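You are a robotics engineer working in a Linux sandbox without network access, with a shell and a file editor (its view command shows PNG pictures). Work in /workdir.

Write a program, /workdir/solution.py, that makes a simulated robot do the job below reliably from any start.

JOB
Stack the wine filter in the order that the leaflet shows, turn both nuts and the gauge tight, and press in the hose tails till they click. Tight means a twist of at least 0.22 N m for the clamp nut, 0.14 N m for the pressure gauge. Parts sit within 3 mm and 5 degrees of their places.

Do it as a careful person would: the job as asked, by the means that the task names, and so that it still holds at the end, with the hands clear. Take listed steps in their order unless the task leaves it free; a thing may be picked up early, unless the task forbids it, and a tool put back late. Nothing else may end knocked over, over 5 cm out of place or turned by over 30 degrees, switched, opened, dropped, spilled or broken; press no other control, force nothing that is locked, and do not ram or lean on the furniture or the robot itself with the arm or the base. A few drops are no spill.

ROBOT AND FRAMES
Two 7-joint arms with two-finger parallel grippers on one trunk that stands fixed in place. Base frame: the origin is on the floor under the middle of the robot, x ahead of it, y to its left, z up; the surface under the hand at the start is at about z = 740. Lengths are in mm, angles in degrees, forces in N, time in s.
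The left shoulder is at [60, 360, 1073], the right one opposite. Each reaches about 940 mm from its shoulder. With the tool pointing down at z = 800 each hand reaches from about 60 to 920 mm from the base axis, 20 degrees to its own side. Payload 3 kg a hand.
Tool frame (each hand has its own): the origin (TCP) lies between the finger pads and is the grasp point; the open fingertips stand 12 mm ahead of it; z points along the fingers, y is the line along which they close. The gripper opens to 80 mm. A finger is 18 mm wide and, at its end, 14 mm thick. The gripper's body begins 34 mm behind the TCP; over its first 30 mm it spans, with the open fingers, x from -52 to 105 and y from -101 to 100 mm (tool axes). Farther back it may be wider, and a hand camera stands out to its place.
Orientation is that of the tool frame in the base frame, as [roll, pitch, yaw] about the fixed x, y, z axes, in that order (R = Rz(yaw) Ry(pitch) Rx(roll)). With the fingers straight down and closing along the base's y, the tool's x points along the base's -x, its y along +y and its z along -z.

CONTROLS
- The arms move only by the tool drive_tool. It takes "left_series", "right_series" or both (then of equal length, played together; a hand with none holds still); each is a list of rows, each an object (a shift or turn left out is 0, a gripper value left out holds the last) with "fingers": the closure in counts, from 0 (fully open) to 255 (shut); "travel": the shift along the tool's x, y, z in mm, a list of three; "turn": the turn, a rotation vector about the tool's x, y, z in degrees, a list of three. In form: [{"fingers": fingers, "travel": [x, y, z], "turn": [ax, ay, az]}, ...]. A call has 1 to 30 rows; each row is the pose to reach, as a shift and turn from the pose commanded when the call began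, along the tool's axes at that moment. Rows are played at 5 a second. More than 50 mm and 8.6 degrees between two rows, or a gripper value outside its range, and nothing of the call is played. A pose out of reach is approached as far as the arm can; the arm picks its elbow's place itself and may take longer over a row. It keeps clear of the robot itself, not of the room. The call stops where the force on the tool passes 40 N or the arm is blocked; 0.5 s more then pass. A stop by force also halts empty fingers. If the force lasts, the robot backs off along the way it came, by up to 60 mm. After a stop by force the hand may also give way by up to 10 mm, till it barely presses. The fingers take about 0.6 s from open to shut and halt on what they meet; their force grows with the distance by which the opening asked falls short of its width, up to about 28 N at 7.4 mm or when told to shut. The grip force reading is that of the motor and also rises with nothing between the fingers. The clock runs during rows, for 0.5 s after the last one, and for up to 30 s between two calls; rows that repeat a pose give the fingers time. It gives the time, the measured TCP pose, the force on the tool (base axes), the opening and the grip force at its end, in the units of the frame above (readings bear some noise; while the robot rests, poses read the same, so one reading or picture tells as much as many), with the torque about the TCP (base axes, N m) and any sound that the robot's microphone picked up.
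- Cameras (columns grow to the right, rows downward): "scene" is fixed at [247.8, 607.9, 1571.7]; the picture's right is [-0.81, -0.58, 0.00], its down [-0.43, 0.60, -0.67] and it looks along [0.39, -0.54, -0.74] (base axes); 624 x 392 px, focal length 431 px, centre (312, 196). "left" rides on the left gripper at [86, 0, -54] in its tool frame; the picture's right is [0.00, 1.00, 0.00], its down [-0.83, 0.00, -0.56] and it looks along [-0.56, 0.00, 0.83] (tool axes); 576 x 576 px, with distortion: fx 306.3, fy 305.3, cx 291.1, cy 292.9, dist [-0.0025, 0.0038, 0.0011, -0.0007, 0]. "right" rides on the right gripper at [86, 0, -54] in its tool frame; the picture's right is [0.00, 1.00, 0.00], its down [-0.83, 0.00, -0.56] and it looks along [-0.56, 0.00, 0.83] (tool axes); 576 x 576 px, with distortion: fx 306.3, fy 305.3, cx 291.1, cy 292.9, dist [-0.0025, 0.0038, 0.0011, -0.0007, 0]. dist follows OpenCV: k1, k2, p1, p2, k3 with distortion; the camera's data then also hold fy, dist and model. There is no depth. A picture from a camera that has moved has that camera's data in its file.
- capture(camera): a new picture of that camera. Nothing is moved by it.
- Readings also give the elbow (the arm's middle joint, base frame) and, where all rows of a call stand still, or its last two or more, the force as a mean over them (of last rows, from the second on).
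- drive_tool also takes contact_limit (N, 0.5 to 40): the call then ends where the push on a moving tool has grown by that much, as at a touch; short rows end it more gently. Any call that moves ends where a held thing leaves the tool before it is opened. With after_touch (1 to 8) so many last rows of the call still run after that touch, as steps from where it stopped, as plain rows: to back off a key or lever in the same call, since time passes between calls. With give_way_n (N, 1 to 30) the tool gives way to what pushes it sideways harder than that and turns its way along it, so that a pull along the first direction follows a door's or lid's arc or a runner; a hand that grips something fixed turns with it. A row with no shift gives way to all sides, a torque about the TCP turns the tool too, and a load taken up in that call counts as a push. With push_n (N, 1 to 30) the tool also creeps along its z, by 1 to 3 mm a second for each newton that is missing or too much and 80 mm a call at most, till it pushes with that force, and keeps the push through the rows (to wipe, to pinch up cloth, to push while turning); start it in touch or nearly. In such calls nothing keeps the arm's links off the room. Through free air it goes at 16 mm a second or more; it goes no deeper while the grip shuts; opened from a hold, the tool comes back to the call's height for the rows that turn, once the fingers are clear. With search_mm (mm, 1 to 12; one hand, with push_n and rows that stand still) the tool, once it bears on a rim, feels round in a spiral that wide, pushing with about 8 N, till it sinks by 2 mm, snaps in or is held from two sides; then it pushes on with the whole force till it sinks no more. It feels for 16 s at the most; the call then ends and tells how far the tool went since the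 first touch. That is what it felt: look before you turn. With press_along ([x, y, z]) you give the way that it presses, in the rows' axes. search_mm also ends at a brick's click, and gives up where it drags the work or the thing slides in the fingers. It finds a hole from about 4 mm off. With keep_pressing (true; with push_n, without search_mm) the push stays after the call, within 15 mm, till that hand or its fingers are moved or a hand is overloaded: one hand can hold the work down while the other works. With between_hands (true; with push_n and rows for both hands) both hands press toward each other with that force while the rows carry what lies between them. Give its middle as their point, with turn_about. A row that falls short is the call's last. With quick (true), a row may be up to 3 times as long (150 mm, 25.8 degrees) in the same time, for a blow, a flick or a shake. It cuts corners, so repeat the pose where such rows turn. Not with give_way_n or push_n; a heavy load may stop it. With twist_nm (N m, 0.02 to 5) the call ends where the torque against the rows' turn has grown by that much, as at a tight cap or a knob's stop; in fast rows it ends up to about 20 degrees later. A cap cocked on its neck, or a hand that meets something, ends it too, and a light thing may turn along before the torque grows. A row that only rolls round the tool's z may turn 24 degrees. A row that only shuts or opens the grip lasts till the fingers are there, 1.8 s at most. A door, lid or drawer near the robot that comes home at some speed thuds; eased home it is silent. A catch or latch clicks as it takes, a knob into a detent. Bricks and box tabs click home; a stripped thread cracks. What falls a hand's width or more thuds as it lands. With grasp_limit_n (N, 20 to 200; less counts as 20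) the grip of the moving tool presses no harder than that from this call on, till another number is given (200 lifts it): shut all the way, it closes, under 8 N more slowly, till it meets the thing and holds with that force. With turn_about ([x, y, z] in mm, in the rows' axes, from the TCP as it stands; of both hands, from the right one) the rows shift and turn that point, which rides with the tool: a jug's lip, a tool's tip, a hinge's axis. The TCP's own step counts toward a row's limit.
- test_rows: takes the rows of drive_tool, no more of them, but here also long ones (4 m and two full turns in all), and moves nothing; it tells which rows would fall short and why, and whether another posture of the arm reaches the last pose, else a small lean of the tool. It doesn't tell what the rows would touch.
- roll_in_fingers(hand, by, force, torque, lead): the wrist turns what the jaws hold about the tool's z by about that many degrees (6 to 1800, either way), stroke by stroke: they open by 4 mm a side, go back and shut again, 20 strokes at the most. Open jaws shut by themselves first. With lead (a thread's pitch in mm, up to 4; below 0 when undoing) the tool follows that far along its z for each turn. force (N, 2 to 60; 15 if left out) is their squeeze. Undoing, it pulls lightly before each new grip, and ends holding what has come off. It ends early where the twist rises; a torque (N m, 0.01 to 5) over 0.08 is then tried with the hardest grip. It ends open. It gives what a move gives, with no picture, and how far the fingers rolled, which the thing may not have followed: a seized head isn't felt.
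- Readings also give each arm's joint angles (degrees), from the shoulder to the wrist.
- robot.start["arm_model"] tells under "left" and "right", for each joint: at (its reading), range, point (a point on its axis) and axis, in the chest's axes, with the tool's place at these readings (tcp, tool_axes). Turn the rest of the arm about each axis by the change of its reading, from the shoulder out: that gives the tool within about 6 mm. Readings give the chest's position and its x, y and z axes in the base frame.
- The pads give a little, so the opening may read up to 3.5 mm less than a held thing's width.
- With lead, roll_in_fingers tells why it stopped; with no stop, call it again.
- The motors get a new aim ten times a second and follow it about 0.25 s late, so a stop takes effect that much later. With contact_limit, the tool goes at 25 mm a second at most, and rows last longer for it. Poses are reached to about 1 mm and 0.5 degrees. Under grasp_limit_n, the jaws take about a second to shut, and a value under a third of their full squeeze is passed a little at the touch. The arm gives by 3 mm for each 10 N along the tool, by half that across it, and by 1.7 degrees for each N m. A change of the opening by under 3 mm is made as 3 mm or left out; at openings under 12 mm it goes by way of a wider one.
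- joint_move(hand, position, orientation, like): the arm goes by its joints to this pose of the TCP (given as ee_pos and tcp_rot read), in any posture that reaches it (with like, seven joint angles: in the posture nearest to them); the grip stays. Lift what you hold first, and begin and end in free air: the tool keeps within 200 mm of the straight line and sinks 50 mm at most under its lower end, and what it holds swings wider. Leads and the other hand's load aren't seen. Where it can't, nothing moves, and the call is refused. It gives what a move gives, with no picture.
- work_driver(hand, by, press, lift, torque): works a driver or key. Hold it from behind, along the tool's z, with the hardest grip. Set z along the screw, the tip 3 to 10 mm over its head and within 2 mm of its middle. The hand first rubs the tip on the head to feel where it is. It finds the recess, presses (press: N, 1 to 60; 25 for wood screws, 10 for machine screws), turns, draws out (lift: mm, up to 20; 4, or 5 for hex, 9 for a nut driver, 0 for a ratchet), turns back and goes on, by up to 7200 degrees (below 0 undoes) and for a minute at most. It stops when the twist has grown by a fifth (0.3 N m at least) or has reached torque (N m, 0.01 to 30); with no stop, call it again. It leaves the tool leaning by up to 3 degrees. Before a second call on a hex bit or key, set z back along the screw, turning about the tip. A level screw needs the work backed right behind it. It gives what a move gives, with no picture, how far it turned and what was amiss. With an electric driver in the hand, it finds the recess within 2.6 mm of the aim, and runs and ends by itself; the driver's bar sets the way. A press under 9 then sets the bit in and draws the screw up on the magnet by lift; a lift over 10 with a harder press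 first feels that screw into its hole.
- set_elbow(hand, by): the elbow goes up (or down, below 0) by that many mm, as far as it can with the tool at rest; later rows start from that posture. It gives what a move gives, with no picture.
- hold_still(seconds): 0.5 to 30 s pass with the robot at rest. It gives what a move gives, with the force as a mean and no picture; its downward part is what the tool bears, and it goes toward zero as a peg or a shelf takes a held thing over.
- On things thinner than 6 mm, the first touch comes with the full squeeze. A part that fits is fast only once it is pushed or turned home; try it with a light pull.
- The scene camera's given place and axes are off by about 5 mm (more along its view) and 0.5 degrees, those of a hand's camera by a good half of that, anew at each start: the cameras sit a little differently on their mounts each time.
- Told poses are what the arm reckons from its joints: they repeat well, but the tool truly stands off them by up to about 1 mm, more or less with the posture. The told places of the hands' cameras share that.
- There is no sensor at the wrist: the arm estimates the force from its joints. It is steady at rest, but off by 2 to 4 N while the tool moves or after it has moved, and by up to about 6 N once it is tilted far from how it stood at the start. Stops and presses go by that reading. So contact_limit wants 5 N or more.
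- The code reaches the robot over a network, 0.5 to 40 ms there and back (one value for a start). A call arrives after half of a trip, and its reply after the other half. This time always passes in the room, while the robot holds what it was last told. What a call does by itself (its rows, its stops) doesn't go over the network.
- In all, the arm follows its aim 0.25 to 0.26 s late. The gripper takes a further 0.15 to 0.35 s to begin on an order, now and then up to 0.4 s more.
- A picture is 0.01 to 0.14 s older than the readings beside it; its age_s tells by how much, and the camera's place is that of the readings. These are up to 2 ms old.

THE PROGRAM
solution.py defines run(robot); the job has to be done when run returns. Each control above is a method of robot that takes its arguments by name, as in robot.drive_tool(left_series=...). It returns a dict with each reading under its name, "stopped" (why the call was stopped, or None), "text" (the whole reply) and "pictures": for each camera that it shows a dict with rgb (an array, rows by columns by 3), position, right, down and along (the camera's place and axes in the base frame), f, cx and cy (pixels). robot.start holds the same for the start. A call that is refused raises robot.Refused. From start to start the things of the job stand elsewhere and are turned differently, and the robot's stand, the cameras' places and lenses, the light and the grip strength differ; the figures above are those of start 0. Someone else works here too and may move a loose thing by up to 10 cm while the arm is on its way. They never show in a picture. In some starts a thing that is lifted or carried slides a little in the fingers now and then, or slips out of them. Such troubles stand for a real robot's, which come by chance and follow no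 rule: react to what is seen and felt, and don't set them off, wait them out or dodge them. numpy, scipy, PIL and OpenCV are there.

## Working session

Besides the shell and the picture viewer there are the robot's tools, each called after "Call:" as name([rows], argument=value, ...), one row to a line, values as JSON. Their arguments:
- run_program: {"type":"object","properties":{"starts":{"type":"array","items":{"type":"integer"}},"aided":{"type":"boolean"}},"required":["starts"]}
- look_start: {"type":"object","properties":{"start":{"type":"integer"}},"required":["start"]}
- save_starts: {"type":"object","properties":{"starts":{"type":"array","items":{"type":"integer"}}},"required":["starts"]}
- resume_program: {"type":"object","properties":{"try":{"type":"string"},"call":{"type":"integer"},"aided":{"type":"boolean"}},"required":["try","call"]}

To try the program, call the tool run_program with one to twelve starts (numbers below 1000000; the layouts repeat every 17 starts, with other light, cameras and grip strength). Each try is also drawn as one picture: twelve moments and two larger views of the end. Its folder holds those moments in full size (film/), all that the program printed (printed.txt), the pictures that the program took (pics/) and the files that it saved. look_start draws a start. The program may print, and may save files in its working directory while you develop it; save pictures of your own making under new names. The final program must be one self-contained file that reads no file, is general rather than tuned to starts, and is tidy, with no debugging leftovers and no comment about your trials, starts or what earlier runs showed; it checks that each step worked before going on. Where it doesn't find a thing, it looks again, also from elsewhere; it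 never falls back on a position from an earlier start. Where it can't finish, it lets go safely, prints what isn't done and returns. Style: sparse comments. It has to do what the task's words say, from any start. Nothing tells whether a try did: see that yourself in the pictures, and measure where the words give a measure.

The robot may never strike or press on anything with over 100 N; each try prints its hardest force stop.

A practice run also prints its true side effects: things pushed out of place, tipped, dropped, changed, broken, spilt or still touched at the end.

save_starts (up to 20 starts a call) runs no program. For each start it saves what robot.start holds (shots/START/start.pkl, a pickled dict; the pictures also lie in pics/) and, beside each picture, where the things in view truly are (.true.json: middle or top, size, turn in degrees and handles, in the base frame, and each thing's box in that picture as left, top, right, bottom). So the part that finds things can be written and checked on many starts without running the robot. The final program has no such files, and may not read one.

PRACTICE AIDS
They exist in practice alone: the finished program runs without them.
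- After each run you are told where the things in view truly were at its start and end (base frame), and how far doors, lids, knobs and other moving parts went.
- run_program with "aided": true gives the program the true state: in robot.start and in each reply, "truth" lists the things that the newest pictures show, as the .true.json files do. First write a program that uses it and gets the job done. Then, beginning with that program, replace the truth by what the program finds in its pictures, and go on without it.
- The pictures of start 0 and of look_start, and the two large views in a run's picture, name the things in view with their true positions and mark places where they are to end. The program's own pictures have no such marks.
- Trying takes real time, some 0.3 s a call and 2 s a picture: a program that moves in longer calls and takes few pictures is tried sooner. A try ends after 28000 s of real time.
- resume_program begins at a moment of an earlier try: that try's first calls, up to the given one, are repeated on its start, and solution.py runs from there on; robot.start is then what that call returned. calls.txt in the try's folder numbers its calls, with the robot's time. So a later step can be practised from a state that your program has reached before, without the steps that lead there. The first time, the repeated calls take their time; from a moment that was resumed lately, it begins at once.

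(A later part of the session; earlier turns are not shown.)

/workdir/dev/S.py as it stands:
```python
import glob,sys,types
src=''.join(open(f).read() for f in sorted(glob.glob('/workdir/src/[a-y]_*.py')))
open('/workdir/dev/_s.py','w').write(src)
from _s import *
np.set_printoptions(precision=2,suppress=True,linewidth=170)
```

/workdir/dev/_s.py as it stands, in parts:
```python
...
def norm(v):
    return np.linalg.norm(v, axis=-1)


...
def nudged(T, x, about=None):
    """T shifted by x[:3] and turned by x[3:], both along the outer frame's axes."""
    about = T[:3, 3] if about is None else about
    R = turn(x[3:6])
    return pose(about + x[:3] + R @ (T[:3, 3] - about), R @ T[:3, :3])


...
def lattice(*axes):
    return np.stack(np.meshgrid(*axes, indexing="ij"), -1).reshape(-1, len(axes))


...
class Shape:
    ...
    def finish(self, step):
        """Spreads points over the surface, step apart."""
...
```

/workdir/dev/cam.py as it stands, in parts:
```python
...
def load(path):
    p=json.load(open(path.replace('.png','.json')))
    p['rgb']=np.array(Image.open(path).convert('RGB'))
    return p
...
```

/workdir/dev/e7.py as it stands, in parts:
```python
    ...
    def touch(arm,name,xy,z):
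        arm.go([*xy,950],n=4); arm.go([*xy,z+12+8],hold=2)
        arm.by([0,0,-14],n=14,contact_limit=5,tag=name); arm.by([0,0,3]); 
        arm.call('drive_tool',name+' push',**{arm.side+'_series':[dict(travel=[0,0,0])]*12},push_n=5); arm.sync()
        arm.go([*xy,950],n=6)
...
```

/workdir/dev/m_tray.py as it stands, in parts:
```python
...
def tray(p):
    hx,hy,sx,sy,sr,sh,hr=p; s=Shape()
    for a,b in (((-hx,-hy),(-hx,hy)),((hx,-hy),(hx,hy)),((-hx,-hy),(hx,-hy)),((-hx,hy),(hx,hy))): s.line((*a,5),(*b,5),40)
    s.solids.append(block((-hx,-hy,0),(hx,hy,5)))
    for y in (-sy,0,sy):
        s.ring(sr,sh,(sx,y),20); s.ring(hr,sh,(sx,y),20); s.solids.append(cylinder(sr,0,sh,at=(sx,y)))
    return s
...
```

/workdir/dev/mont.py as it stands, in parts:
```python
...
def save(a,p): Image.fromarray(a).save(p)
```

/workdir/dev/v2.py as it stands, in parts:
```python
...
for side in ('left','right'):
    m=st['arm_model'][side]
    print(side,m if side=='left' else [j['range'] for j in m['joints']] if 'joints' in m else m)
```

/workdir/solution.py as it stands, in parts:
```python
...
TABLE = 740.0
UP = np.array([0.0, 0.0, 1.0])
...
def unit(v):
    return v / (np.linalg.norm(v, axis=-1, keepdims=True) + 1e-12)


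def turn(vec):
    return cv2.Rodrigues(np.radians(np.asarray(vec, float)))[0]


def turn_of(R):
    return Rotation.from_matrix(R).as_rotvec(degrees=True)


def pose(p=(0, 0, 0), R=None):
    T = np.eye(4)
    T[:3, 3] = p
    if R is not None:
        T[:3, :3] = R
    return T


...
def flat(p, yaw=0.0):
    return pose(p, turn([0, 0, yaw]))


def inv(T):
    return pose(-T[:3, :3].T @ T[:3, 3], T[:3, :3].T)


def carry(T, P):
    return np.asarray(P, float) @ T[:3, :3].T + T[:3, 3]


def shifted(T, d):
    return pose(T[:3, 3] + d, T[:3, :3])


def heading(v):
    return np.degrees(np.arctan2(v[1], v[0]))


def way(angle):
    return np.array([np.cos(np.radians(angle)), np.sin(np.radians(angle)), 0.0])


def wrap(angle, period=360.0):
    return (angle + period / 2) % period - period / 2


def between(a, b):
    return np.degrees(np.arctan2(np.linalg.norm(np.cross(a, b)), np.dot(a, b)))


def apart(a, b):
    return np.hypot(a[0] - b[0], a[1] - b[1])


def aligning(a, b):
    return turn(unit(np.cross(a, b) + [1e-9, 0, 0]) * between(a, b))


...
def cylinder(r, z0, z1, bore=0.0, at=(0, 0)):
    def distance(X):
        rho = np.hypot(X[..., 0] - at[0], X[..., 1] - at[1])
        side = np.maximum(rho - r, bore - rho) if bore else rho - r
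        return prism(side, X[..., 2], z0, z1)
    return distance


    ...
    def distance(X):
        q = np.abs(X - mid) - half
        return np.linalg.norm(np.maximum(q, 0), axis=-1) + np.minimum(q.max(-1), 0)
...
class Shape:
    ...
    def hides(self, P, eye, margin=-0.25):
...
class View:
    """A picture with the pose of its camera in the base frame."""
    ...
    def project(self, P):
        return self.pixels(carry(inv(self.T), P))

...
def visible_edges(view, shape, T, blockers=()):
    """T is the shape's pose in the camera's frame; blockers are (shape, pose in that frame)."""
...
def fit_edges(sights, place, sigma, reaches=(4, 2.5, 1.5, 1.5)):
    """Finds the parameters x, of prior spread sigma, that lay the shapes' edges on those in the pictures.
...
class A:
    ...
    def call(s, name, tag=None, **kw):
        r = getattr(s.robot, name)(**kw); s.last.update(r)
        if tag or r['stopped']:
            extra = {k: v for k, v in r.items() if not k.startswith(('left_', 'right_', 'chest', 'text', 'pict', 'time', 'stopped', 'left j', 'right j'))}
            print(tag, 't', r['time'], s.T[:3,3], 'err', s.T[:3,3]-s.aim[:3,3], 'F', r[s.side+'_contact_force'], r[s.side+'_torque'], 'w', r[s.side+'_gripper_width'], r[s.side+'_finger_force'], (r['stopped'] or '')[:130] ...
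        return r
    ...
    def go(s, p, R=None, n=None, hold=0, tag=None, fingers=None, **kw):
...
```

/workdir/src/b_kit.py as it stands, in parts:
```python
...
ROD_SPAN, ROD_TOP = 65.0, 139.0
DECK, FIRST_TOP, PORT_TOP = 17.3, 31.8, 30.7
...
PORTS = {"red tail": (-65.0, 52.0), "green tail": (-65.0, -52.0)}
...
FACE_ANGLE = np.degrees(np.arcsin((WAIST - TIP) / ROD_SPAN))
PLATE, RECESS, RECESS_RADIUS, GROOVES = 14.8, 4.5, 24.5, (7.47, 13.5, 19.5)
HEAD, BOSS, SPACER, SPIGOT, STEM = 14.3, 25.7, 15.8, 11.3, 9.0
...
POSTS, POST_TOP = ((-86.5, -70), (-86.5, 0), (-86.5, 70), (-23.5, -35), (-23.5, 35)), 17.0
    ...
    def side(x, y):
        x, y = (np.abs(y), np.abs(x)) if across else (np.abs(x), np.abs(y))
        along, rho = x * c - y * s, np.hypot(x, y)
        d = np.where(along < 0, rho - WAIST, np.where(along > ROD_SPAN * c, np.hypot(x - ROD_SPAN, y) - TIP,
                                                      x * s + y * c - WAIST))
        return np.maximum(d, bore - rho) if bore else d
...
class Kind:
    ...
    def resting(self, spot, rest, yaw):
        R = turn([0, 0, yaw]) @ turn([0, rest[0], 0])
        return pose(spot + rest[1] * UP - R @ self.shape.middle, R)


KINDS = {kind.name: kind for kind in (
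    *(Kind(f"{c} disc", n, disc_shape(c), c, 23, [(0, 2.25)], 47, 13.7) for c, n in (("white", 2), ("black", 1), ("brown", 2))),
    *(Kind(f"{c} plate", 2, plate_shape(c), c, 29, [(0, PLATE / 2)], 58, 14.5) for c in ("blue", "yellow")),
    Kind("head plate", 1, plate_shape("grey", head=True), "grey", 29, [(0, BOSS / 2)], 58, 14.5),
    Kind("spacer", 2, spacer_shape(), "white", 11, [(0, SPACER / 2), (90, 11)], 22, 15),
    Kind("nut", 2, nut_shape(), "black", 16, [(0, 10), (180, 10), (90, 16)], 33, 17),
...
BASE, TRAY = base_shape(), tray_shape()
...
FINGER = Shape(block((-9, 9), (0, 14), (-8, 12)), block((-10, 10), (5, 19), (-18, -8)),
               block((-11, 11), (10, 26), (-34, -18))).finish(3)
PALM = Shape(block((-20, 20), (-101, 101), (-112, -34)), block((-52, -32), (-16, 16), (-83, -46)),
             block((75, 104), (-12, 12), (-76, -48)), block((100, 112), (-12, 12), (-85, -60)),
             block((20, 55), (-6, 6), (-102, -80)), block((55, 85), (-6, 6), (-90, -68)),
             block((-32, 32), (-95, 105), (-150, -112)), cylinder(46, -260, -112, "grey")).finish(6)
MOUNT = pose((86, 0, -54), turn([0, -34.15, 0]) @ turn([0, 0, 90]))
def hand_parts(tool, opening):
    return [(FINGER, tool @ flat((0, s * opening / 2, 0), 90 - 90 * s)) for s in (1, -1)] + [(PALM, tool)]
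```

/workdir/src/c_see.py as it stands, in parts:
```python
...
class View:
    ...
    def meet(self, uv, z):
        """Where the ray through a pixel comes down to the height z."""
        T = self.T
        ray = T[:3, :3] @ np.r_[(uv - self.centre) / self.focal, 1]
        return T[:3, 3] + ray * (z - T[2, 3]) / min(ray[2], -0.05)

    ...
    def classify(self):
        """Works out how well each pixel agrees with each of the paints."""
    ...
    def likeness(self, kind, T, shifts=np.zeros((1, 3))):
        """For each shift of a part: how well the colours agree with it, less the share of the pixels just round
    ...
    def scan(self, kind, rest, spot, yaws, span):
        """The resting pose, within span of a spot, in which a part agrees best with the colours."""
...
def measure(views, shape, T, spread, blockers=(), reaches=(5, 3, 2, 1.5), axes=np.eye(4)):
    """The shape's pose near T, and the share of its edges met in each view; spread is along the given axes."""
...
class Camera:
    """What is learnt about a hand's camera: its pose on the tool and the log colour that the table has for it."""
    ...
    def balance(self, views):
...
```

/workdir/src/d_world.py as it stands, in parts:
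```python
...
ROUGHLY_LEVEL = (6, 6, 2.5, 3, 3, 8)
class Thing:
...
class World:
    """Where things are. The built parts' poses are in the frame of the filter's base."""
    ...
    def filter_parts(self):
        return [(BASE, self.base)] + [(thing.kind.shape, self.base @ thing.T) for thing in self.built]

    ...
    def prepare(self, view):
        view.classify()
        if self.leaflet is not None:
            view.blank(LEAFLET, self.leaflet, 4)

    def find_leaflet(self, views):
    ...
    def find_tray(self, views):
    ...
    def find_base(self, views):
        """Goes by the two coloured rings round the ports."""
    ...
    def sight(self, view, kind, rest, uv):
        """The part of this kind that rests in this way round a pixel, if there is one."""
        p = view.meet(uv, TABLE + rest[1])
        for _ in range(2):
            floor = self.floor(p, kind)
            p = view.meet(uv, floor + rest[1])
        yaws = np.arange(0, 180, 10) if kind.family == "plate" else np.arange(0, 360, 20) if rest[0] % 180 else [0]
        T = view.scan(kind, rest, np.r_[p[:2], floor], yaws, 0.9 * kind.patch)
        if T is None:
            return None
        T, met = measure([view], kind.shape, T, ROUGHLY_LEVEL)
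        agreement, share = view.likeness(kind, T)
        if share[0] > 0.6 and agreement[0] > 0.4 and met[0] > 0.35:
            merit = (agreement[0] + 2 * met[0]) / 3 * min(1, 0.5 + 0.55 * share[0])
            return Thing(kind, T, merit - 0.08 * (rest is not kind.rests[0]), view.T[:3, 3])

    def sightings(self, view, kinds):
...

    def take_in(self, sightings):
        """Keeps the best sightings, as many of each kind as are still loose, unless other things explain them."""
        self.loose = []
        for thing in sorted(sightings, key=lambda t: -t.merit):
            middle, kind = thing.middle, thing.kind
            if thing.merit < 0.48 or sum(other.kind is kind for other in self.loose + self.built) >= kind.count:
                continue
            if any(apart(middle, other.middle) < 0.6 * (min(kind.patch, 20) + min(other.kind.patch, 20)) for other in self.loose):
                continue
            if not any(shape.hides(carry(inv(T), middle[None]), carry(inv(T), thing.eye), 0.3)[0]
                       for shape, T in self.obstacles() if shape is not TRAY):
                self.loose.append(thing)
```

```bash
cd /workdir && python - <<'E'
p='src/d_world.py'; s=open(p).read()
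a=s.index('        p = view.meet(uv, TABLE + rest[1])'); b=s.index('        T, met = measure([view], kind.shape, T, ROUGHLY_LEVEL)')
s=s[:a]+'''        floor = TABLE + POST_TOP * (kind.family == "disc")
        for _ in range(2):
            floor = self.floor(view.meet(uv, floor + rest[1]), kind)
        yaws = np.arange(0, 180, 10) if kind.family == "plate" else np.arange(0, 360, 20) if rest[0] % 180 else [0]
        T = view.scan(kind, rest, view.meet(uv, floor + rest[1]) - rest[1] * UP, yaws, 0.9 * kind.patch)
        if T is None:
            return None
'''+s[b:]
s=s.replace('''    def take_in(self, sightings):
        """Keeps the best sightings, as many of each kind as are still loose, unless other things explain them."""
        self.loose = []
        for thing in sorted(sightings, key=lambda t: -t.merit):''','''    def hidden(self, thing, eye):
        return any(shape.hides(carry(inv(T), thing.middle[None]), carry(inv(T), eye), 0.3)[0]
                   for shape, T in self.obstacles(thing) if shape is not TRAY)

    def observe(self, views):
        """Takes in what the views show, and forgets the things that they show to be gone."""
        kinds = [kind for kind in KINDS.values() if sum(thing.kind is kind for thing in self.built) < kind.count]
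        seen = [thing for view in views for thing in self.sightings(view, kinds)]
        for thing in self.loose:
            checks = [view.likeness(thing.kind, thing.T) for view in views if not self.hidden(thing, view.T[:3, 3])]
            gone = any(share[0] > 0.85 and agreement[0] < 0.25 for agreement, share in checks)
            renewed = any(other.kind is thing.kind and other.merit > min(thing.merit - 0.1, 0.65)
                          and apart(other.middle, thing.middle) < thing.kind.patch for other in seen)
            if not gone and not renewed:
                seen.append(thing)
        self.loose = []
        for thing in sorted(seen, key=lambda t: -t.merit):''')
s=s.replace('''            if not any(shape.hides(carry(inv(T), middle[None]), carry(inv(T), thing.eye), 0.3)[0]
                       for shape, T in self.obstacles() if shape is not TRAY):
                self.loose.append(thing)
''','''            if thing.eye is None or not self.hidden(thing, thing.eye):
                self.loose.append(thing)
        for thing in self.loose:
            thing.eye = None
''')
open(p,'w').write(s)
p='src/b_kit.py'; s=open(p).read()
s=s.replace("(-34, -18))).finish(3)","(-34, -18))).finish(4)").replace('cylinder(46, -260, -112, "grey")).finish(6)','cylinder(46, -260, -112, "grey")).finish(7)')
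open(p,'w').write(s)
E
cat > src/e_arm.py <<'E'
# ---------------------------------------------------------------- the arms

DOWN = np.diag([-1.0, 1.0, -1.0])
UPPER_ARM, FOREARM, WRIST_OFFSET, WRIST_BACK = 326.6, 392.8, 88.0, 207.0
CRUISE = TABLE + 215


class Setback(Exception):
    """A step went wrong in a way that a fresh look and a new try may mend."""


def upright(yaw, tilt=0.0):
    """The tool pointing down, then tilted about its closing axis; a tilt above 0 raises the camera."""
    return turn([0, 0, yaw]) @ turn([0, tilt, 0]) @ DOWN


def lean_and_yaw(T):
    lean = aligning(-UP, T[:3, 2])
    return turn_of(lean), heading(-(lean.T @ T[:3, 0]))


class Arm:
    def __init__(self, robot, side, readings):
        self.robot, self.side, self.readings = robot, side, readings
        self.sign = 1 if side == "left" else -1
        self.shoulder = np.array([60.0, 360.0 * self.sign, 1073.0])
        self.rest = pose((400, 520 * self.sign, 1060), upright(0))
        self.camera = Camera()

    @property
    def T(self):
        R = Rotation.from_euler("xyz", self.read("tcp_rot"), degrees=True).as_matrix()
        return pose(self.read("ee_pos"), R)

    @property
    def opening(self):
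        return self.read("gripper_width")

    def read(self, name):
        return self.readings[f"{self.side}_{name}"]

    def call(self, control, **arguments):
        reply = getattr(self.robot, control)(**arguments)
        self.readings.update(reply)
        trace(self, control, arguments, reply)  #D
        return reply

    def look(self):
        picture = self.call("capture", camera=self.side)["pictures"][self.side]
        return View(picture, self.T, self.opening, self.camera)

    def posture(self, T):
        """With the elbow high: the wrist's centre, the elbow, the bend of the wrist and the roll from mid range."""
        z = T[:3, 2]
        back = T[:3, 3] - WRIST_BACK * z
        forearm = unit(back - self.shoulder - 300 * UP)
        for _ in range(3):
            out = unit(forearm - (forearm @ z) * z)
            wrist = back - WRIST_OFFSET * out
            span, line = norm(wrist - self.shoulder), unit(wrist - self.shoulder)
            along = (UPPER_ARM ** 2 - FOREARM ** 2 + span ** 2) / (2 * span)
            high = unit(UP - line[2] * line)
            elbow = self.shoulder + along * line + np.sqrt(max(UPPER_ARM ** 2 - along ** 2, 0)) * high
            forearm = unit(wrist - elbow)
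            forearm = unit(forearm - 0.215 * unit(high - (high @ forearm) * forearm))
        roll = heading((-out @ T[:3, 0], -out @ T[:3, 1]))
        return wrist, elbow, between(forearm, z), wrap(roll + 45 * self.sign)

    def strain(self, T):
        """How awkward a pose is; infinite if it is out of reach."""
        wrist, _, bend, roll = self.posture(T)
        span = norm(wrist - self.shoulder)
        if not (280 < span < 716 and abs(roll) < 155 and 8 < bend < 150):
            return np.inf
        return 6 * np.exp((span - 716) / 8) + 6 * np.exp((abs(roll) - 155) / 8) + 8 * np.exp((8 - bend) / 7) + abs(roll) / 90

    def sweep(self, start, goal):
        """Poses from start to goal, a row apart, that roll the hand the way round that its joint allows."""
        (lean0, yaw0), (lean1, yaw1) = lean_and_yaw(start), lean_and_yaw(goal)
        swing = wrap(yaw1 - yaw0)
        if abs(swing) > 25:
            roll = self.sign * (self.read("joint angles")[6] + 45)
            likely = self.posture(goal)[3] - roll + wrap(heading(goal[:3, 3] - self.shoulder) - heading(start[:3, 3] - self.shoulder))
            swing = likely + wrap(swing - likely)
        shift = goal[:3, 3] - start[:3, 3]
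        count = int(max(norm(shift) / 47, np.hypot(swing, 1.3 * norm(lean1 - lean0)) / 8)) + 1
        while True:
            poses = [pose(start[:3, 3] + u * shift, turn(lean0 + u * (lean1 - lean0)) @ upright(yaw0 + u * swing))
                     for u in np.linspace(0, 1, count + 1)]
            if all(norm(turn_of(inv(a) @ b)) < 8.3 for a, b in zip(poses, poses[1:])):
                return poses[1:]
            count += 1

    def rows(self, start, poses):
        steps = [inv(start) @ T for T in poses]
        return [{"travel": step[:3, 3].tolist(), "turn": turn_of(step).tolist()} for step in steps]

    def drive(self, poses, opening=None, **how):
        """Plays the poses, from where the tool is; returns why it was stopped, if it was."""
        start = self.T
        while poses:
            count = next((i for i, T in enumerate(poses[:30]) if norm(turn_of(inv(start) @ T)) > 170), 30)
            rows = self.rows(start, poses[:count])
            if opening is not None:
                rows[0]["fingers"] = int(round(255 * (1 - np.clip(opening, 0, 80) / 80)))
            stopped = self.call("drive_tool", **{f"{self.side}_series": rows}, **how)["stopped"]
            if stopped:
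                return stopped
            start, poses = poses[:count][-1], poses[count:]

    def move(self, *goals, wait=0, **how):
        poses = [self.T]
        for goal in goals:
            poses += self.sweep(poses[-1], goal)
        stopped = self.drive(poses[1:] + poses[-1:] * wait, **how)
        if stopped:
            raise Setback(f"the {self.side} arm was stopped: {stopped}")

    def shift(self, d, step=45.0, wait=0, **how):
        """A straight move that may end at a touch."""
        count = int(norm(d) / step) + 1
        return self.drive([shifted(self.T, d * min(i + 1, count) / count) for i in range(count + wait)], **how)

    def home_in(self, goal):
        """Comes down on a pose from just above it, taking out what the joints' friction leaves over."""
        for height in (4.5, 2.0, 0.0, 0.0, 0.0):
            self.move(shifted(goal, height * UP), wait=1)
            miss = inv(goal) @ self.T
            if not height and apart(self.T[:3, 3], goal[:3, 3]) < 0.3 and norm(turn_of(miss)) < 0.3:
                break

    def grip(self, opening):
        self.drive([self.T], opening)

    def can_reach(self, *goals):
        poses = [self.T]
        for goal in goals:
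            poses += self.sweep(poses[-1], goal)
        poses = poses[::-1][:-1:len(poses) // 28 + 1][::-1]
        return bool(self.call("test_rows", **{f"{self.side}_series": self.rows(self.T, poses)}).get("every row is in reach"))


# ---------------------------------------------------------------- planning

HAND_MARGINS = np.r_[np.tile(np.interp(FINGER.points[:, 2], (-18, 8), (2, 0.5)), 2), np.interp(PALM.points[:, 2], (-160, -110), (10, 2))]


def crowding(arm, T, opening, obstacles):
    """How near the arm comes to things at this pose; infinite if it would touch one."""
    wrist, elbow = arm.posture(T)[:2]
    joints = np.r_[np.linspace(wrist, elbow, 7)[:4], [(wrist + T[:3, 3] - WRIST_BACK * T[:3, 2]) / 2]]
    points = np.vstack([carry(at, shape.points) for shape, at in hand_parts(T, opening)] + [joints])
    margins = np.r_[HAND_MARGINS, np.full(len(joints), 78.0)]
    spares = [(points[:, 2] - margins)[2 * len(FINGER.points):].min() - TABLE]
    for shape, at in obstacles:
        middle = carry(at, shape.middle)
        if norm(middle - T[:3, 3]) < shape.radius + 420:
            near = np.flatnonzero(((points - middle) ** 2).sum(1) < (shape.radius + margins + 15) ** 2)
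            if len(near):
                spares.append((shape.distance(carry(inv(at), points[near])) - margins[near]).min())
    return np.inf if min(spares) < 0 else 10 * np.exp(-np.array(spares) / 3.5).sum()


def cheapest(options, extra):
    """The best of (cost, item) pairs when extra(item), which is dear to work out, is added to the cost."""
    best = (np.inf, None)
    for cost, item in sorted(options, key=lambda option: option[0]):
        if cost >= best[0]:
            break
        total = cost + extra(item)
        if total < best[0]:
            best = (total, item)
    return best


class Goal:
    """Where a part is to go. It is lowered from the height hover; yaws are the turns about its axis that will do."""

    def __init__(self, T, yaws, hover, slant, liking=lambda tool: 0.0):
        self.T, self.yaws, self.hover, self.slant, self.liking = T, yaws, hover, slant, liking


def grasp_pose(thing, yaw, tilt, lift, floor):
    R = upright(yaw, tilt)
    p = carry(thing.T, (0, 0, thing.kind.grip))
    p[2] = max(p[2], floor + 1.2 + 12 * np.cos(np.radians(tilt)) + 9 * abs(np.sin(np.radians(tilt)))) + lift
    return pose(p, R)


def grasp_choices(thing):
    """The yaws and tilts of the tool from which a part can be gripped."""
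    family, axis = thing.kind.family, thing.T[:3, 2]
    if family == "plate":
        return lattice(heading(thing.T[:3, 0]) + np.add.outer((0, 180), (-FACE_ANGLE, FACE_ANGLE)).ravel(), (0, -12, 12, -25, 25))
    tilts = (0,) if family == "disc" else (0, -10, 10, -20, 20, -30, 30, -37, 37, -45, 45, -53, 53, -60, 60)
    slope = np.hypot(*axis[:2])
    return lattice([heading(axis) + a for a in range(0, 360, 15) if abs(slope * np.sin(np.radians(a))) < 0.1], tilts)


def plan_move(world, arms, thing, goal):
    """The cheapest way to take a part to a goal in one grip: cost, (arm, grasp choice, tool pose at the goal)."""
    kind, obstacles = thing.kind, world.obstacles(thing)
    floor, placings = world.floor(thing.middle, kind), {}

    def placing(arm, grasp):
        held = inv(grasp) @ thing.T
        yaws = goal.yaws
        if len(yaws) > 2:
            held = held @ flat((0, 0, 0), heading(held[1, :2]) - 90)
        key = (arm, *np.round(held[:3, [0, 2]].ravel() * 12), *np.round(held[:3, 3] / 2))
        if key not in placings:
            tools = [goal.T @ flat((0, 0, 0), yaw) @ inv(held) for yaw in yaws]
            options = [(arm.strain(T) + arm.strain(shifted(T, goal.hover * UP)) / 2 + goal.liking(T), T)
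                       for T in tools if between(T[:3, 2], -UP) <= goal.slant]
            cost, T = cheapest(options, lambda T: crowding(arm, T, kind.width + 8, obstacles))
            placings[key] = (cost, T) if T is None else (cost + between(T[:3, 2], -UP) / 8, T)
        return placings[key]

    def rest_of_cost(item):
        arm, choice, grasp = item
        cost = placing(arm, grasp)[0]
        return cost if cost == np.inf else cost + crowding(arm, grasp, kind.width + 2 * choice[3], obstacles)

    options = []
    for arm in arms:
        for yaw, tilt in grasp_choices(thing):
            strain = arm.strain(grasp_pose(thing, yaw, tilt, 0, floor)) + abs(tilt) / 8
            for lift, gap, cost in ((0, 9, 0), (0, 4, 5), (4.5, 7, 9))[:2 if kind.family == "disc" else 3]:
                options.append((strain + cost, (arm, (yaw, tilt, lift, gap), grasp_pose(thing, yaw, tilt, lift, floor))))
    cost, item = cheapest(options, rest_of_cost)
    return (cost, None) if item is None else (cost, (item[0], item[1], placing(item[0], item[2])[1]))


E
cat > src/f_job.py <<'E'
# ---------------------------------------------------------------- the job

LEAFLET_ORDER = ("white disc", "blue plate", "white disc", "yellow plate", "black disc", "blue plate", "brown disc",
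                 "yellow plate", "brown disc", "head plate", "spacer", "spacer", "nut", "nut", "gauge", "red tail", "green tail")
ANY_YAW = np.arange(0, 360, 7.5)
IN_THE_FINGERS = (2.0, 0.4, 1.2, 0.7, 2.5, 1.5)


class Job:
    def __init__(self, robot):
        self.robot, self.world = robot, World()
        readings = dict(robot.start)
        self.arms = self.left, self.right = [Arm(robot, side, readings) for side in ("left", "right")]

    # ------------------------------------------------------------ getting about

    def travel(self, arm, goal, opening=None, wait=2):
        """Up, across and down, with the other arm out of the way."""
        other = self.arms[arm is self.left]
        if apart(other.T[:3, 3], other.rest[:3, 3]) > 30:
            other.move(*self.route(other, other.rest))
        arm.move(*self.route(arm, goal), opening=opening, wait=wait)

    def route(self, arm, goal):
        start, obstacles = arm.T, self.world.obstacles()
        if apart(start[:3, 3], goal[:3, 3]) < 12 and norm(turn_of(inv(start) @ goal)) < 12:
            return [goal]
        routes = []
        for rise, back in ((0, 0), (0, 70), (70, 0), (70, 70), (0, 150), (70, 150)):
            over = [shifted(T, max(CRUISE + rise - T[2, 3], 0) * UP) for T in (start, goal)]
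            poses = arm.sweep(*over)
            way_points = [over[0], *[shifted(poses[len(poses) // 2], (-back, 0, 0))] * (back > 0), over[1], goal]
            passed = [T for a, b in zip(way_points, way_points[1:-1]) for T in arm.sweep(a, b)]
            routes.append((sum(min(crowding(arm, T, 60, obstacles), 100) for T in passed[::2]), way_points))
            if routes[-1][0] < 1:
                break
        return min(routes, key=lambda route: route[0])[1]

    def viewpoint(self, arm, point, distance, yaw, tilt):
        """A pose, with about this yaw (from the arm's own heading) and tilt, that has a point well in the picture."""
        options = []
        for more_yaw, more_tilt, farther in lattice(np.arange(-180, 180, 15), (0, -15, -30, 15), (0, 60)):
            R = upright(heading(point - arm.shoulder) + yaw + more_yaw, tilt + more_tilt)
            T = pose(point - R @ carry(MOUNT, unit(np.array([0, -0.15, 1])) * (distance + farther)), R)
            options.append((arm.strain(T) + abs(more_yaw) / 6 + abs(more_tilt) / 3 + farther / 8, T))
        obstacles = self.world.obstacles()
        return cheapest(options, lambda T: crowding(arm, shifted(T, -20 * UP), 80, obstacles))[1]

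    # ------------------------------------------------------------ looking round

    def survey(self, yaw=0.0):
        views = []
        for arm, spots in ((self.right, ((490, -440), (750, -440), (730, -130), (490, -110))),
                           (self.left, ((490, 170), (730, 190), (750, 510), (490, 500)))):
            for x, y in spots:
                near = x < 600
                self.travel(arm, pose((x, y, 1060), upright(yaw * arm.sign, 12 * near)), 80)
                views.append(arm.look())
        return views

    def get_bearings(self):
        world = self.world
        views = self.survey()
        for arm in self.arms:
            arm.camera.balance([view for view in views if view.camera is arm.camera])
        for yaw in (None, -50, 50):
            views += [] if yaw is None else self.survey(yaw)
            for view in views:
                view.classify()
            world.find_leaflet(views)
            for view in views:
                world.prepare(view)
            if world.find_base(views):
                break
        else:
            raise Setback("the filter's base isn't to be seen")
        for arm in self.arms:
            self.calibrate(arm)
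        world.find_tray(views)
        world.observe(views)
        show_world(world, views)  #D

    def calibrate(self, arm):
        """Finds how the camera sits on the tool from pictures of the base taken from several sides."""
        views = []
        for yaw, tilt in ((90, -20), (45, 15), (0, -35), (-45, 15), (-90, -20)):
            T = self.viewpoint(arm, carry(self.world.base, (-20, 0, 35)), 250, yaw * arm.sign, tilt)
            if T is not None:
                self.travel(arm, T, 80, wait=3)
                views.append(arm.look())
        for reaches in ((12, 9, 7, 5), (4, 3, 2, 1.5, 1.5, 1.2)):
            mount, base = arm.camera.mount, self.world.base
            x, met = fit_edges([(view, BASE, ()) for view in views],
                               lambda x: [inv(view.tool @ nudged(mount, x[6:])) @ nudged(base, x) for view in views],
                               (5, 5, 1, 0.15, 0.15, 1.5, 2.5, 2.5, 2.5, 0.4, 0.4, 0.4), reaches)
            arm.camera.mount, self.world.base = nudged(mount, x[6:]), nudged(base, x)
        note("calibrated", arm.side, arm.camera.mount[:3, 3] - MOUNT[:3, 3], turn_of(arm.camera.mount @ inv(MOUNT)), "base", self.world.base, np.array(met))  #D
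        for view in views: show(view, [(BASE, self.world.base)], "cal")  #D

    def refit_base(self, view, held=()):
        world = self.world
        blockers = world.filter_parts()[1:] + list(held)
        level = flat(world.base[:3, 3], heading(world.base[:3, 0]))
        T, met = measure([view], BASE, level, (2, 2, 0.6, 0.12, 0.12, 0.7), blockers)
        note("  base", T, "moved", T[:3, 3] - world.base[:3, 3], np.array(met))  #D
        if met[0] < 0.35:
            raise Setback("the filter's base isn't where it was")
        world.base = T

    # ------------------------------------------------------------ taking and setting down

    def size_up(self, thing, views):
        """Measures a loose part from two views, and lays it flat on what is under it if it's nearly so."""
        kind, blockers = thing.kind, self.world.obstacles(thing)
        blockers = [(shape, T) for shape, T in blockers if shape is not TRAY and apart(T[:3, 3], thing.middle) < 200]
        T, met = measure(views, kind.shape, thing.T, (3, 3, 3, 6, 6, 5), blockers, (7, 5, 3, 2, 1.5, 1.5))
        middle, slope = carry(T, kind.shape.middle), between(T[:3, 2], UP)
        rest = min(kind.rests, key=lambda rest: abs(rest[0] - slope))
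        floor = self.world.floor(middle, kind)
        note("  sized", kind.name, middle, "slope", slope, "above", middle[2] - rest[1] - floor, np.array(met))  #D
        if abs(rest[0] - slope) < 5 and abs(middle[2] - rest[1] - floor) < 2.5:
            level = kind.resting(np.r_[middle[:2], floor], rest, heading(T[:3, 2 if rest[0] % 180 else 0]))
            T, met = measure(views, kind.shape, level, (2, 2, 0.25, 0.15, 0.15, 3), blockers, (4, 3, 2, 1.5))
        note("  laid", carry(T, kind.shape.middle), np.array(met))  #D
        show(views[-1], [(kind.shape, T)], "pick")  #D
        if met[-1] < 0.35:
            raise Setback(f"the {kind.name} has moved")
        thing.T = T

    def take(self, arm, thing, choice):
        """Grips a part and lifts it; returns its pose in the tool's frame."""
        world, kind = self.world, thing.kind
        yaw, tilt, lift, gap = choice

        def grasp():
            yaws = np.unique(grasp_choices(thing)[:, 0])
            nearest = yaws[np.abs(wrap(yaws - yaw)).argmin()]
            return grasp_pose(thing, yaw if len(yaws) > 20 else nearest, tilt, lift, world.floor(thing.middle, kind))

        self.travel(arm, shifted(grasp(), 115 * UP), 80)
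        views, planned = [arm.look()], thing
        world.observe(views)
        thing = min((other for other in world.loose if other.kind is kind), key=lambda other: apart(other.middle, planned.middle), default=None)
        if thing is None or apart(thing.middle, planned.middle) > 12 or between(thing.T[:3, 2], planned.T[:3, 2]) > 30:
            raise Setback(f"the {kind.name} isn't where it was")
        arm.move(shifted(grasp(), 42 * UP), wait=2)
        views.append(arm.look())
        self.size_up(thing, views)
        goal = grasp()
        arm.move(shifted(goal, 27 * UP), opening=kind.width + 2 * gap, wait=2)
        arm.move(shifted(goal, 20 * UP))
        if arm.drive([goal], contact_limit=8) and arm.T[2, 3] > goal[2, 3] + 2:
            raise Setback(f"the fingers met something over the {kind.name}")
        held = inv(arm.T) @ thing.T
        arm.grip(kind.width - 4 if kind.family == "disc" else 0)
        if abs(arm.opening - kind.width + 1.5) > (1.8 if kind.family == "disc" else 4):
            arm.grip(kind.width + 2 * gap)
            raise Setback(f"the fingers missed the {kind.name}")
        world.loose.remove(thing)
        held[1, 3] -= carry(held, (0, 0, kind.grip))[1]
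        arm.move(shifted(arm.T, 40 * UP))
        return held

    def in_hand(self, view, kind, held):
        """The held part's pose in the tool's frame, as the picture shows it."""
        T, met = measure([view], kind.shape, view.tool @ held, IN_THE_FINGERS, (), (8, 6, 4, 3, 2, 1.5), view.tool)
        note("  in hand", (inv(view.tool) @ T)[:3, 3] - held[:3, 3], turn_of(inv(view.tool) @ T @ inv(held)), np.array(met))  #D
        if met[0] < 0.3:
            raise Setback(f"the {kind.name} isn't in the fingers as it should be")
        return inv(view.tool) @ T

    @staticmethod
    def tool_for(tool, held, seat, kind):
        """The tool pose nearest to the given one that brings the held part to its seat."""
        R = aligning((tool @ held)[:3, 2], seat[:3, 2]) @ tool[:3, :3]
        if kind.family == "plate":
            R = turn(UP * wrap(heading(seat[:3, 0]) - heading(R @ held[:3, 0]), 180)) @ R
        return pose(seat[:3, 3] - R @ held[:3, 3], R)

    # ------------------------------------------------------------ the steps

    def seat(self, kind):
        """A part's place in the base's frame, and how far above that it first meets the filter."""
        built = self.world.built
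        plates = [thing for thing in built if thing.kind.family == "plate"]
        level = FIRST_TOP + PLATE * len(plates)
        rod = ROD_SPAN * (1 - 2 * sum(thing.kind is kind for thing in built))
        if kind.family == "disc":
            return pose((0, 0, level - RECESS)), RECESS
        if kind.family == "plate":
            return flat((0, 0, level), 90), ROD_TOP - level
        level -= PLATE
        if kind.family == "spacer":
            return pose((0, rod, level + HEAD)), ROD_TOP - level - HEAD
        if kind.family == "nut":
            return pose((0, rod, level + HEAD + SPACER)), ROD_TOP - level - HEAD - SPACER
        if kind.family == "gauge":
            return pose((*plates[-1].T[:2, 3], level + BOSS - STEM)), STEM
        return pose((*PORTS[kind.name], PORT_TOP - SPIGOT)), SPIGOT

    def step(self, kind):
        world = self.world
        seat, lead_in = self.seat(kind)
        hover = lead_in + 14
        yaws = (0, 180) if kind.family == "plate" else ANY_YAW
        slant = {"tail": 62, "spacer": 47}.get(kind.family, 11 if kind.family in ("nut", "gauge") else 5)
        goal = Goal(world.base @ seat, yaws, hover, slant, lambda tool: 2 + 2 * tool[:3, 0] @ world.base[:3, 0])
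        plans = [(*plan_move(world, self.arms, thing, goal), thing) for thing in world.loose if thing.kind is kind]
        cost, plan, thing = min(plans, key=lambda plan: plan[0])
        note("PLAN", kind.name, thing.middle, cost, plan and (plan[0].side, np.array(plan[1]), plan[2]))  #D
        if plan is None:
            raise Setback("no plan")
        arm, choice, tool = plan
        held = self.take(arm, thing, choice)
        tool = self.tool_for(tool, held, world.base @ seat, kind)
        self.travel(arm, shifted(tool, hover * UP), wait=3)
        view = arm.look()
        held = self.in_hand(view, kind, held)
        self.refit_base(view, [(kind.shape, view.tool @ held)])
        show(view, [(kind.shape, view.tool @ held), (BASE, world.base)], "hover", world.filter_parts()[1:])  #D
        tool = self.tool_for(tool, held, world.base @ seat, kind)
        arm.home_in(shifted(tool, (lead_in + 2.5) * UP))
        note("  over", arm.T[:3, 3] - tool[:3, 3] - lead_in * UP, turn_of(arm.T @ inv(tool)))  #D
        if kind.family in ("nut", "gauge", "tail"):  #D
            checkpoint(self, arm=arm.side, held=held, tool=tool, kind=kind.name); raise SystemError("stop")  #D
        arm.shift((tool[2, 3] - 2.5 - arm.T[2, 3]) * UP, contact_limit=6)
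        note("  down", arm.T[:3, 3] - tool[:3, 3], turn_of(arm.T @ inv(tool)))  #D
        arm.grip(kind.width + 8)
        arm.move(shifted(arm.T, max(TABLE + ROD_TOP + 35 - arm.T[2, 3], 50) * UP), opening=None, wait=3)
        view = arm.look()
        self.refit_base(view, [(kind.shape, world.base @ seat)])
        T, met = measure([view], kind.shape, world.base @ seat, (2, 2, 2, 3, 3, 2), world.filter_parts()[1:])
        note("  placed", (inv(world.base) @ T)[:3, 3] - seat[:3, 3], turn_of(inv(world.base) @ T @ inv(seat)), np.array(met))  #D
        show(view, [(kind.shape, T)], "placed")  #D
        world.built.append(Thing(kind, seat))

    def run(self):
        if not resume(self):  #D
            self.get_bearings()
        for name in LEAFLET_ORDER[len(self.world.built):]:
            checkpoint(self)  #D
            self.step(KINDS[name])


def run(robot):
    try:
        Job(robot).run()
    except Exception as e:  #D
        import traceback; print(traceback.format_exc()[-700:])  #D
E
cat > src/z_dev.py <<'E'


# dev helpers
import pickle, os, time as _time
from PIL import Image
np.set_printoptions(precision=2, suppress=True, linewidth=200)
_N = dict(calls=0, shots=0, t=0)
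_log = open("log.txt", "w", buffering=1) if not os.path.exists("src") else None


def _fmt(x):
    if isinstance(x, np.ndarray) and x.shape == (4, 4):
        if x[2, 2] < 0:
            lean, yaw = lean_and_yaw(x)
            return f"{x[:3, 3]}y{yaw:.1f}l{lean[:2]}"
        return f"{x[:3, 3]}r{turn_of(x)}"
    if isinstance(x, (float, np.floating)): return f"{x:.2f}"
    if isinstance(x, tuple): return "(" + " ".join(map(_fmt, x)) + ")"
    return str(x)


def note(*a):
    print(f"[{_N['calls']}|{_N['t']:.0f}]", *map(_fmt, a), file=_log)


def trace(arm, control, arguments, reply):
    _N['calls'] += 1; _N['t'] = reply.get('time', _N['t'])
    if control in ("capture",): return
    how = {k: v for k, v in arguments.items() if not k.endswith("series") and k != "hand"}
    rows = arguments.get(arm.side + "_series", [{}])
    extra = {k: v for k, v in reply.items() if not k.startswith(('left_', 'right_', 'chest', 'text', 'pict', 'time', 'stopped', 'left j', 'right j'))}
    note("    .", arm.side[0], control[:5], len(rows), rows[0].get("fingers", ""), how or "", arm.T, "F", np.array(arm.read("contact_force")), np.array(arm.read("torque")),
         "w", arm.opening, arm.read("finger_force"), "q", np.round(arm.read("joint angles")[4:]).astype(int), (reply.get("stopped") or "")[:200], extra or "")


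def show(view, items, tag, blockers=(), size=480):
    uvs = []
    for i, (shape, T) in enumerate(items):
        uvs.append(view.project(carry(T, view.visible_edges(shape, T, list(blockers) + list(items[:i]))[:, :3])))
    uv = np.vstack(uvs + [view.project(carry(items[0][1], items[0][0].middle))[None]])
    c = (uv.min(0) + uv.max(0)) / 2; s = size / ((uv.max(0) - uv.min(0)).max() + 40)
    M = np.array([[-s, 0, size / 2 + s * c[0]], [0, -s, size / 2 + s * c[1]]])
    im = cv2.warpAffine((255 * (view.rgb / 255.) ** 0.8).astype(np.uint8), M, (size, size), flags=cv2.INTER_CUBIC)
    for k, u in enumerate(uvs):
        for q in u @ M[:, :2].T + M[:, 2]:
            cv2.circle(im, (int(q[0] * 16), int(q[1] * 16)), 12, [(255, 0, 255), (0, 255, 255), (255, 255, 0)][k % 3], -1, cv2.LINE_AA, 4)
    cv2.putText(im, f"{_N['calls']} {tag}", (4, 16), 0, 0.55, (255, 0, 0), 2)
    _N['shots'] += 1
    Image.fromarray(im).save(f"v{_N['shots']:03d}_{_N['calls']}_{tag}.jpg", quality=88)


def show_world(world, views):
    note("world: leaflet", world.leaflet, "tray", world.tray)
    for t in world.loose: note("   ", t.kind.name, t.middle, round(between(t.T[:3, 2], UP)), t.merit)


def checkpoint(job, **more):
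    w = job.world
    state = dict(base=w.base, tray=w.tray, leaflet=w.leaflet, loose=[(t.kind.name, t.T, t.merit) for t in w.loose], built=[(t.kind.name, t.T, t.merit) for t in w.built],
                 cams=[(a.camera.mount, a.camera.table) for a in job.arms], calls=_N['calls'], more=more)
    pickle.dump(state, open(f"state_{_N['calls']}.pkl", "wb"))
    note("checkpoint", _N['calls'], len(w.built))


def resume(job):
    if "arm_model" in job.robot.start: return False
    s = pickle.load(open("/workdir/resume.pkl", "rb")); w = job.world
    w.base, w.tray, w.leaflet = s['base'], s['tray'], s['leaflet']
    w.loose, w.built = ([Thing(KINDS[n], T, m) for n, T, m in s[k]] for k in ('loose', 'built'))
    for a, (m, t) in zip(job.arms, s['cams']): a.camera.mount, a.camera.table = m, t
    _N['calls'] = s['calls']; job.more = s['more']
    return True
E
cat > build.sh <<'E'
#!/bin/bash
# ./build.sh [final | extra.py]
cd /workdir
if [ "$1" = final ]; then cat src/[a-y]_*.py | grep -v '#D$' | sed 's/^\( *\)#F /\1/' > solution.py; else cat src/[a-z]_*.py $1 > solution.py; fi
python -m py_compile solution.py && wc -l solution.py
E
chmod +x build.sh; sed -i "s#src/\[a-y\]_#src/[a-z]_#; s#from _s import \*#from _s import *; import _s#" dev/S.py
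cat > dev/t_plan.py <<'E'
import sys,pickle,time; sys.path.insert(0,'/workdir/dev')
from S import *
class Rb: pass
for s in map(int,sys.argv[1:]):
    st,log=pickle.load(open(glob.glob(f'runs/01[01]_start{s}/log.pkl')[0],'rb')); rb=Rb(); rb.start=st; J=Job(rb); W=J.world
    cams={a.side:a.camera for a in J.arms}
    vs=[View(l['pic'],l['T'],80,cams[l['side']]) for l in log]
    for c in cams.values(): c.balance([v for v in vs if v.camera is c])
    for v in vs: v.classify()
    W.find_leaflet(vs)
    for v in vs: W.prepare(v)
    W.find_tray(vs); W.find_base(vs); W.observe(vs); W.base[2,3]=W.tray[2,3]=740
    for a in J.arms: print(a.side,a.posture(a.T)[1:],a.read('elbow'),a.read('joint angles')[5:],a.sign*(a.read('joint angles')[6]+45))
    for n in LEAFLET_ORDER:
        kind=KINDS[n]; seat,lead=J.seat(kind); t=time.time()
        yaws = (0, 180) if kind.family == "plate" else ANY_YAW
        slant = {"tail": 62, "spacer": 47}.get(kind.family, 11 if kind.family in ("nut", "gauge") else 5)
        goal = Goal(W.base @ seat, yaws, lead+14, slant, lambda tool: 2 + 2 * tool[:3, 0] @ W.base[:3, 0])
        cost,plan,thing=min([(*plan_move(W,J.arms,th,goal),th) for th in W.loose if th.kind is kind],key=lambda p:p[0])
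        print(s,n,thing.middle.round(),round(cost,1),plan and (plan[0].side,np.round(plan[1]).tolist(),_s._fmt(plan[2])),round(time.time()-t,1))
        W.loose.remove(thing); W.built.append(Thing(kind,seat))
E
python dev/t_plan.py 0 2
```

```text
left (array([ 212.61,  246.04, 1338.31]), np.float64(64.63423384779111), np.float64(81.75024983276518)) [220.0, 254.9, 1338.1] [64.7, 38.7] 83.7
right (array([  56.78, -359.53, 1399.58]), np.float64(60.859838586322105), np.float64(-36.6038438030603)) [56.9, -359.9, 1399.9] [60.9, -8.4] -36.6
0 white disc [ 601. -386.  759.] inf None 0.2Traceback (most recent call last):
  File "/workdir/dev/t_plan.py", line 20, in <module>
    print(s,n,thing.middle.round(),round(cost,1),plan and (plan[0].side,np.round(plan[1]).tolist(),_s._fmt(plan[2])),round(time.time()-t,1))
                                                                                                   ^^
NameError: name '_s' is not defined. Did you mean: 'os'?
```

```bash
cd /workdir && sed -i 's/^from S import \*$/from S import *; import _s/; s/goal = Goal(W.base @ seat,/goal = Goal(shifted(W.base @ seat, 4*UP*(kind.family=="disc")),/' dev/t_plan.py && sed -i 's/goal = Goal(world.base @ seat,/goal = Goal(shifted(world.base @ seat, 4 * UP * (kind.family == "disc")),/' src/f_job.py && python dev/t_plan.py 0 2 | grep -v '^left\|^right'
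```

```text
0 white disc [ 665. -349.  758.] 13.6 ('right', [94.0, 0.0, 0.0, 9.0], '[662.82 -50.58 785.31]y52.3l[-0.62 -0.38]') 0.4
0 blue plate [543. 132. 747.] 6.2 ('right', [23.0, 0.0, 0.0, 9.0], '[662.81 -50.58 786.3 ]y74.6l[-0.15 -0.07]') 0.1
0 white disc [ 601. -386.  759.] 13.5 ('right', [115.0, 0.0, 0.0, 9.0], '[662.79 -50.58 799.8 ]y44.8l[-0.45  1.53]') 0.2
0 yellow plate [730. 375. 749.] 10.6 ('left', [91.0, 0.0, 0.0, 9.0], '[662.78 -50.58 801.1 ]y-75.1l[-0.51 -1.88]') 0.1
0 black disc [ 601. -455.  760.] inf None 0.6
0 blue plate [548. 310. 749.] 12.3 ('left', [30.0, 0.0, 0.0, 9.0], '[662.74 -50.58 815.9 ]y-75.1l[ 0.11 -1.11]') 0.0
0 brown disc [ 664. -419.  757.] 8.1 ('right', [394.0, 0.0, 0.0, 9.0], '[662.73 -50.58 830.9 ]y44.8l[0.32 0.19]') 0.4
0 yellow plate [762.  25. 748.] inf None 0.1
0 brown disc [ 602. -315.  758.] 11.3 ('right', [398.0, 0.0, 0.0, 9.0], '[662.69 -50.58 844.52]y52.3l[ 0.86 -0.25]') 0.2
0 head plate [ 797. -181.  753.] inf None 0.1
0 spacer [ 856. -355.  747.] 10.2 ('right', [146.0, 10.0, 0.0, 9.0], '[662.89  14.43 860.82]y82.2l[-10.06   0.89]') 5.0
0 spacer [ 742. -419.  752.] 12.4 ('right', [46.0, 0.0, 0.0, 9.0], '[ 662.38 -115.57  860.31]y29.8l[0.28 0.92]') 3.6
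0 nut [ 617. -612.  750.] 2.3 ('right', [24.0, 0.0, 0.0, 9.0], '[662.85  14.43 878.09]y29.8l[-0.06 -0.32]') 0.7
0 nut [ 507. -422.  750.] 5.2 ('right', [14.0, 10.0, 0.0, 9.0], '[ 662.34 -115.57  878.11]y22.2l[-4.82  8.99]') 0.4
0 gauge [ 747. -517.  759.] inf None 0.1
0 red tail [ 519. -287.  751.] 25.6 ('right', [195.0, -30.0, 0.0, 9.0], '[596.04   6.5  785.12]y112.2l[-56.74 -23.32]') 2.4
0 green tail [ 859. -484.  750.] 31.4 ('right', [286.0, -30.0, 0.0, 9.0], '[ 591.96 -102.3   785.14]y179.8l[ -0.25 -61.18]') 2.0
2 white disc [ 659. -149.  761.] 14.7 ('left', [-34.0, 0.0, 0.0, 9.0], '[659.23 151.24 785.  ]y-30.1l[0.18 0.03]') 1.4
2 blue plate [712. 541. 746.] 6.5 ('left', [357.0, 0.0, 0.0, 9.0], '[659.25 151.22 786.32]y-74.9l[-0.01  1.12]') 0.1
2 white disc [ 596. -185.  761.] 12.5 ('left', [314.0, 0.0, 0.0, 9.0], '[659.28 151.19 799.8 ]y-45.1l[1.45 2.38]') 1.1
2 yellow plate [616. 692. 747.] 8.7 ('left', [368.0, 0.0, 0.0, 9.0], '[659.3  151.18 801.1 ]y-74.9l[-0.38  0.4 ]') 0.1
2 black disc [ 596. -256.  761.] 16.4 ('right', [52.0, 0.0, 0.0, 9.0], '[659.33 151.15 814.6 ]y-45.1l[2.97 2.97]') 1.0
2 blue plate [580. 340. 747.] 11.0 ('left', [38.0, 0.0, 0.0, 9.0], '[659.34 151.13 815.9 ]y-74.9l[-0.05  0.31]') 0.0
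2 brown disc [ 597. -115.  760.] 10.3 ('left', [276.0, 0.0, 0.0, 9.0], '[659.38 151.1  829.4 ]y-45.1l[0.31 0.66]') 0.7
2 yellow plate [786. 136. 745.] 11.0 ('left', [229.0, 0.0, 0.0, 9.0], '[659.4  151.08 831.44]y-105.3l[0.41 0.35]') 0.1
2 brown disc [ 659. -220.  759.] 12.4 ('right', [383.0, 0.0, 0.0, 9.0], '[659.42 151.06 844.2 ]y44.9l[ 1.02 -0.3 ]') 0.2
2 head plate [593. -17. 753.] 7.1 ('left', [214.0, 0.0, 0.0, 9.0], '[659.44 151.04 845.5 ]y-74.9l[0.02 0.08]') 0.1
2 spacer [ 484. -252.  747.] 6.6 ('left', [259.0, 0.0, 0.0, 9.0], '[659.6  215.99 860.5 ]y-30.1l[0.28 0.25]') 5.0
2 spacer [ 635. -370.  747.] 8.2 ('right', [402.0, 0.0, 0.0, 9.0], '[659.38  85.99 860.1 ]y29.9l[ 0.56 -0.03]') 1.7
2 nut [739. -85. 755.] 9.9 ('left', [315.0, -10.0, 0.0, 9.0], '[659.66 215.94 878.3 ]y-45.1l[-6.91 -7.27]') 0.9
2 nut [ 883. -150.  750.] inf None 0.2
2 gauge [881. -78. 758.] inf None 0.2
2 red tail [780. -17. 750.] inf None 0.0
2 green tail [ 664. -352.  751.] 24.3 ('right', [159.0, -30.0, 0.0, 9.0], '[588.58  99.35 785.41]y179.8l[  0.   -60.47]') 1.0
```

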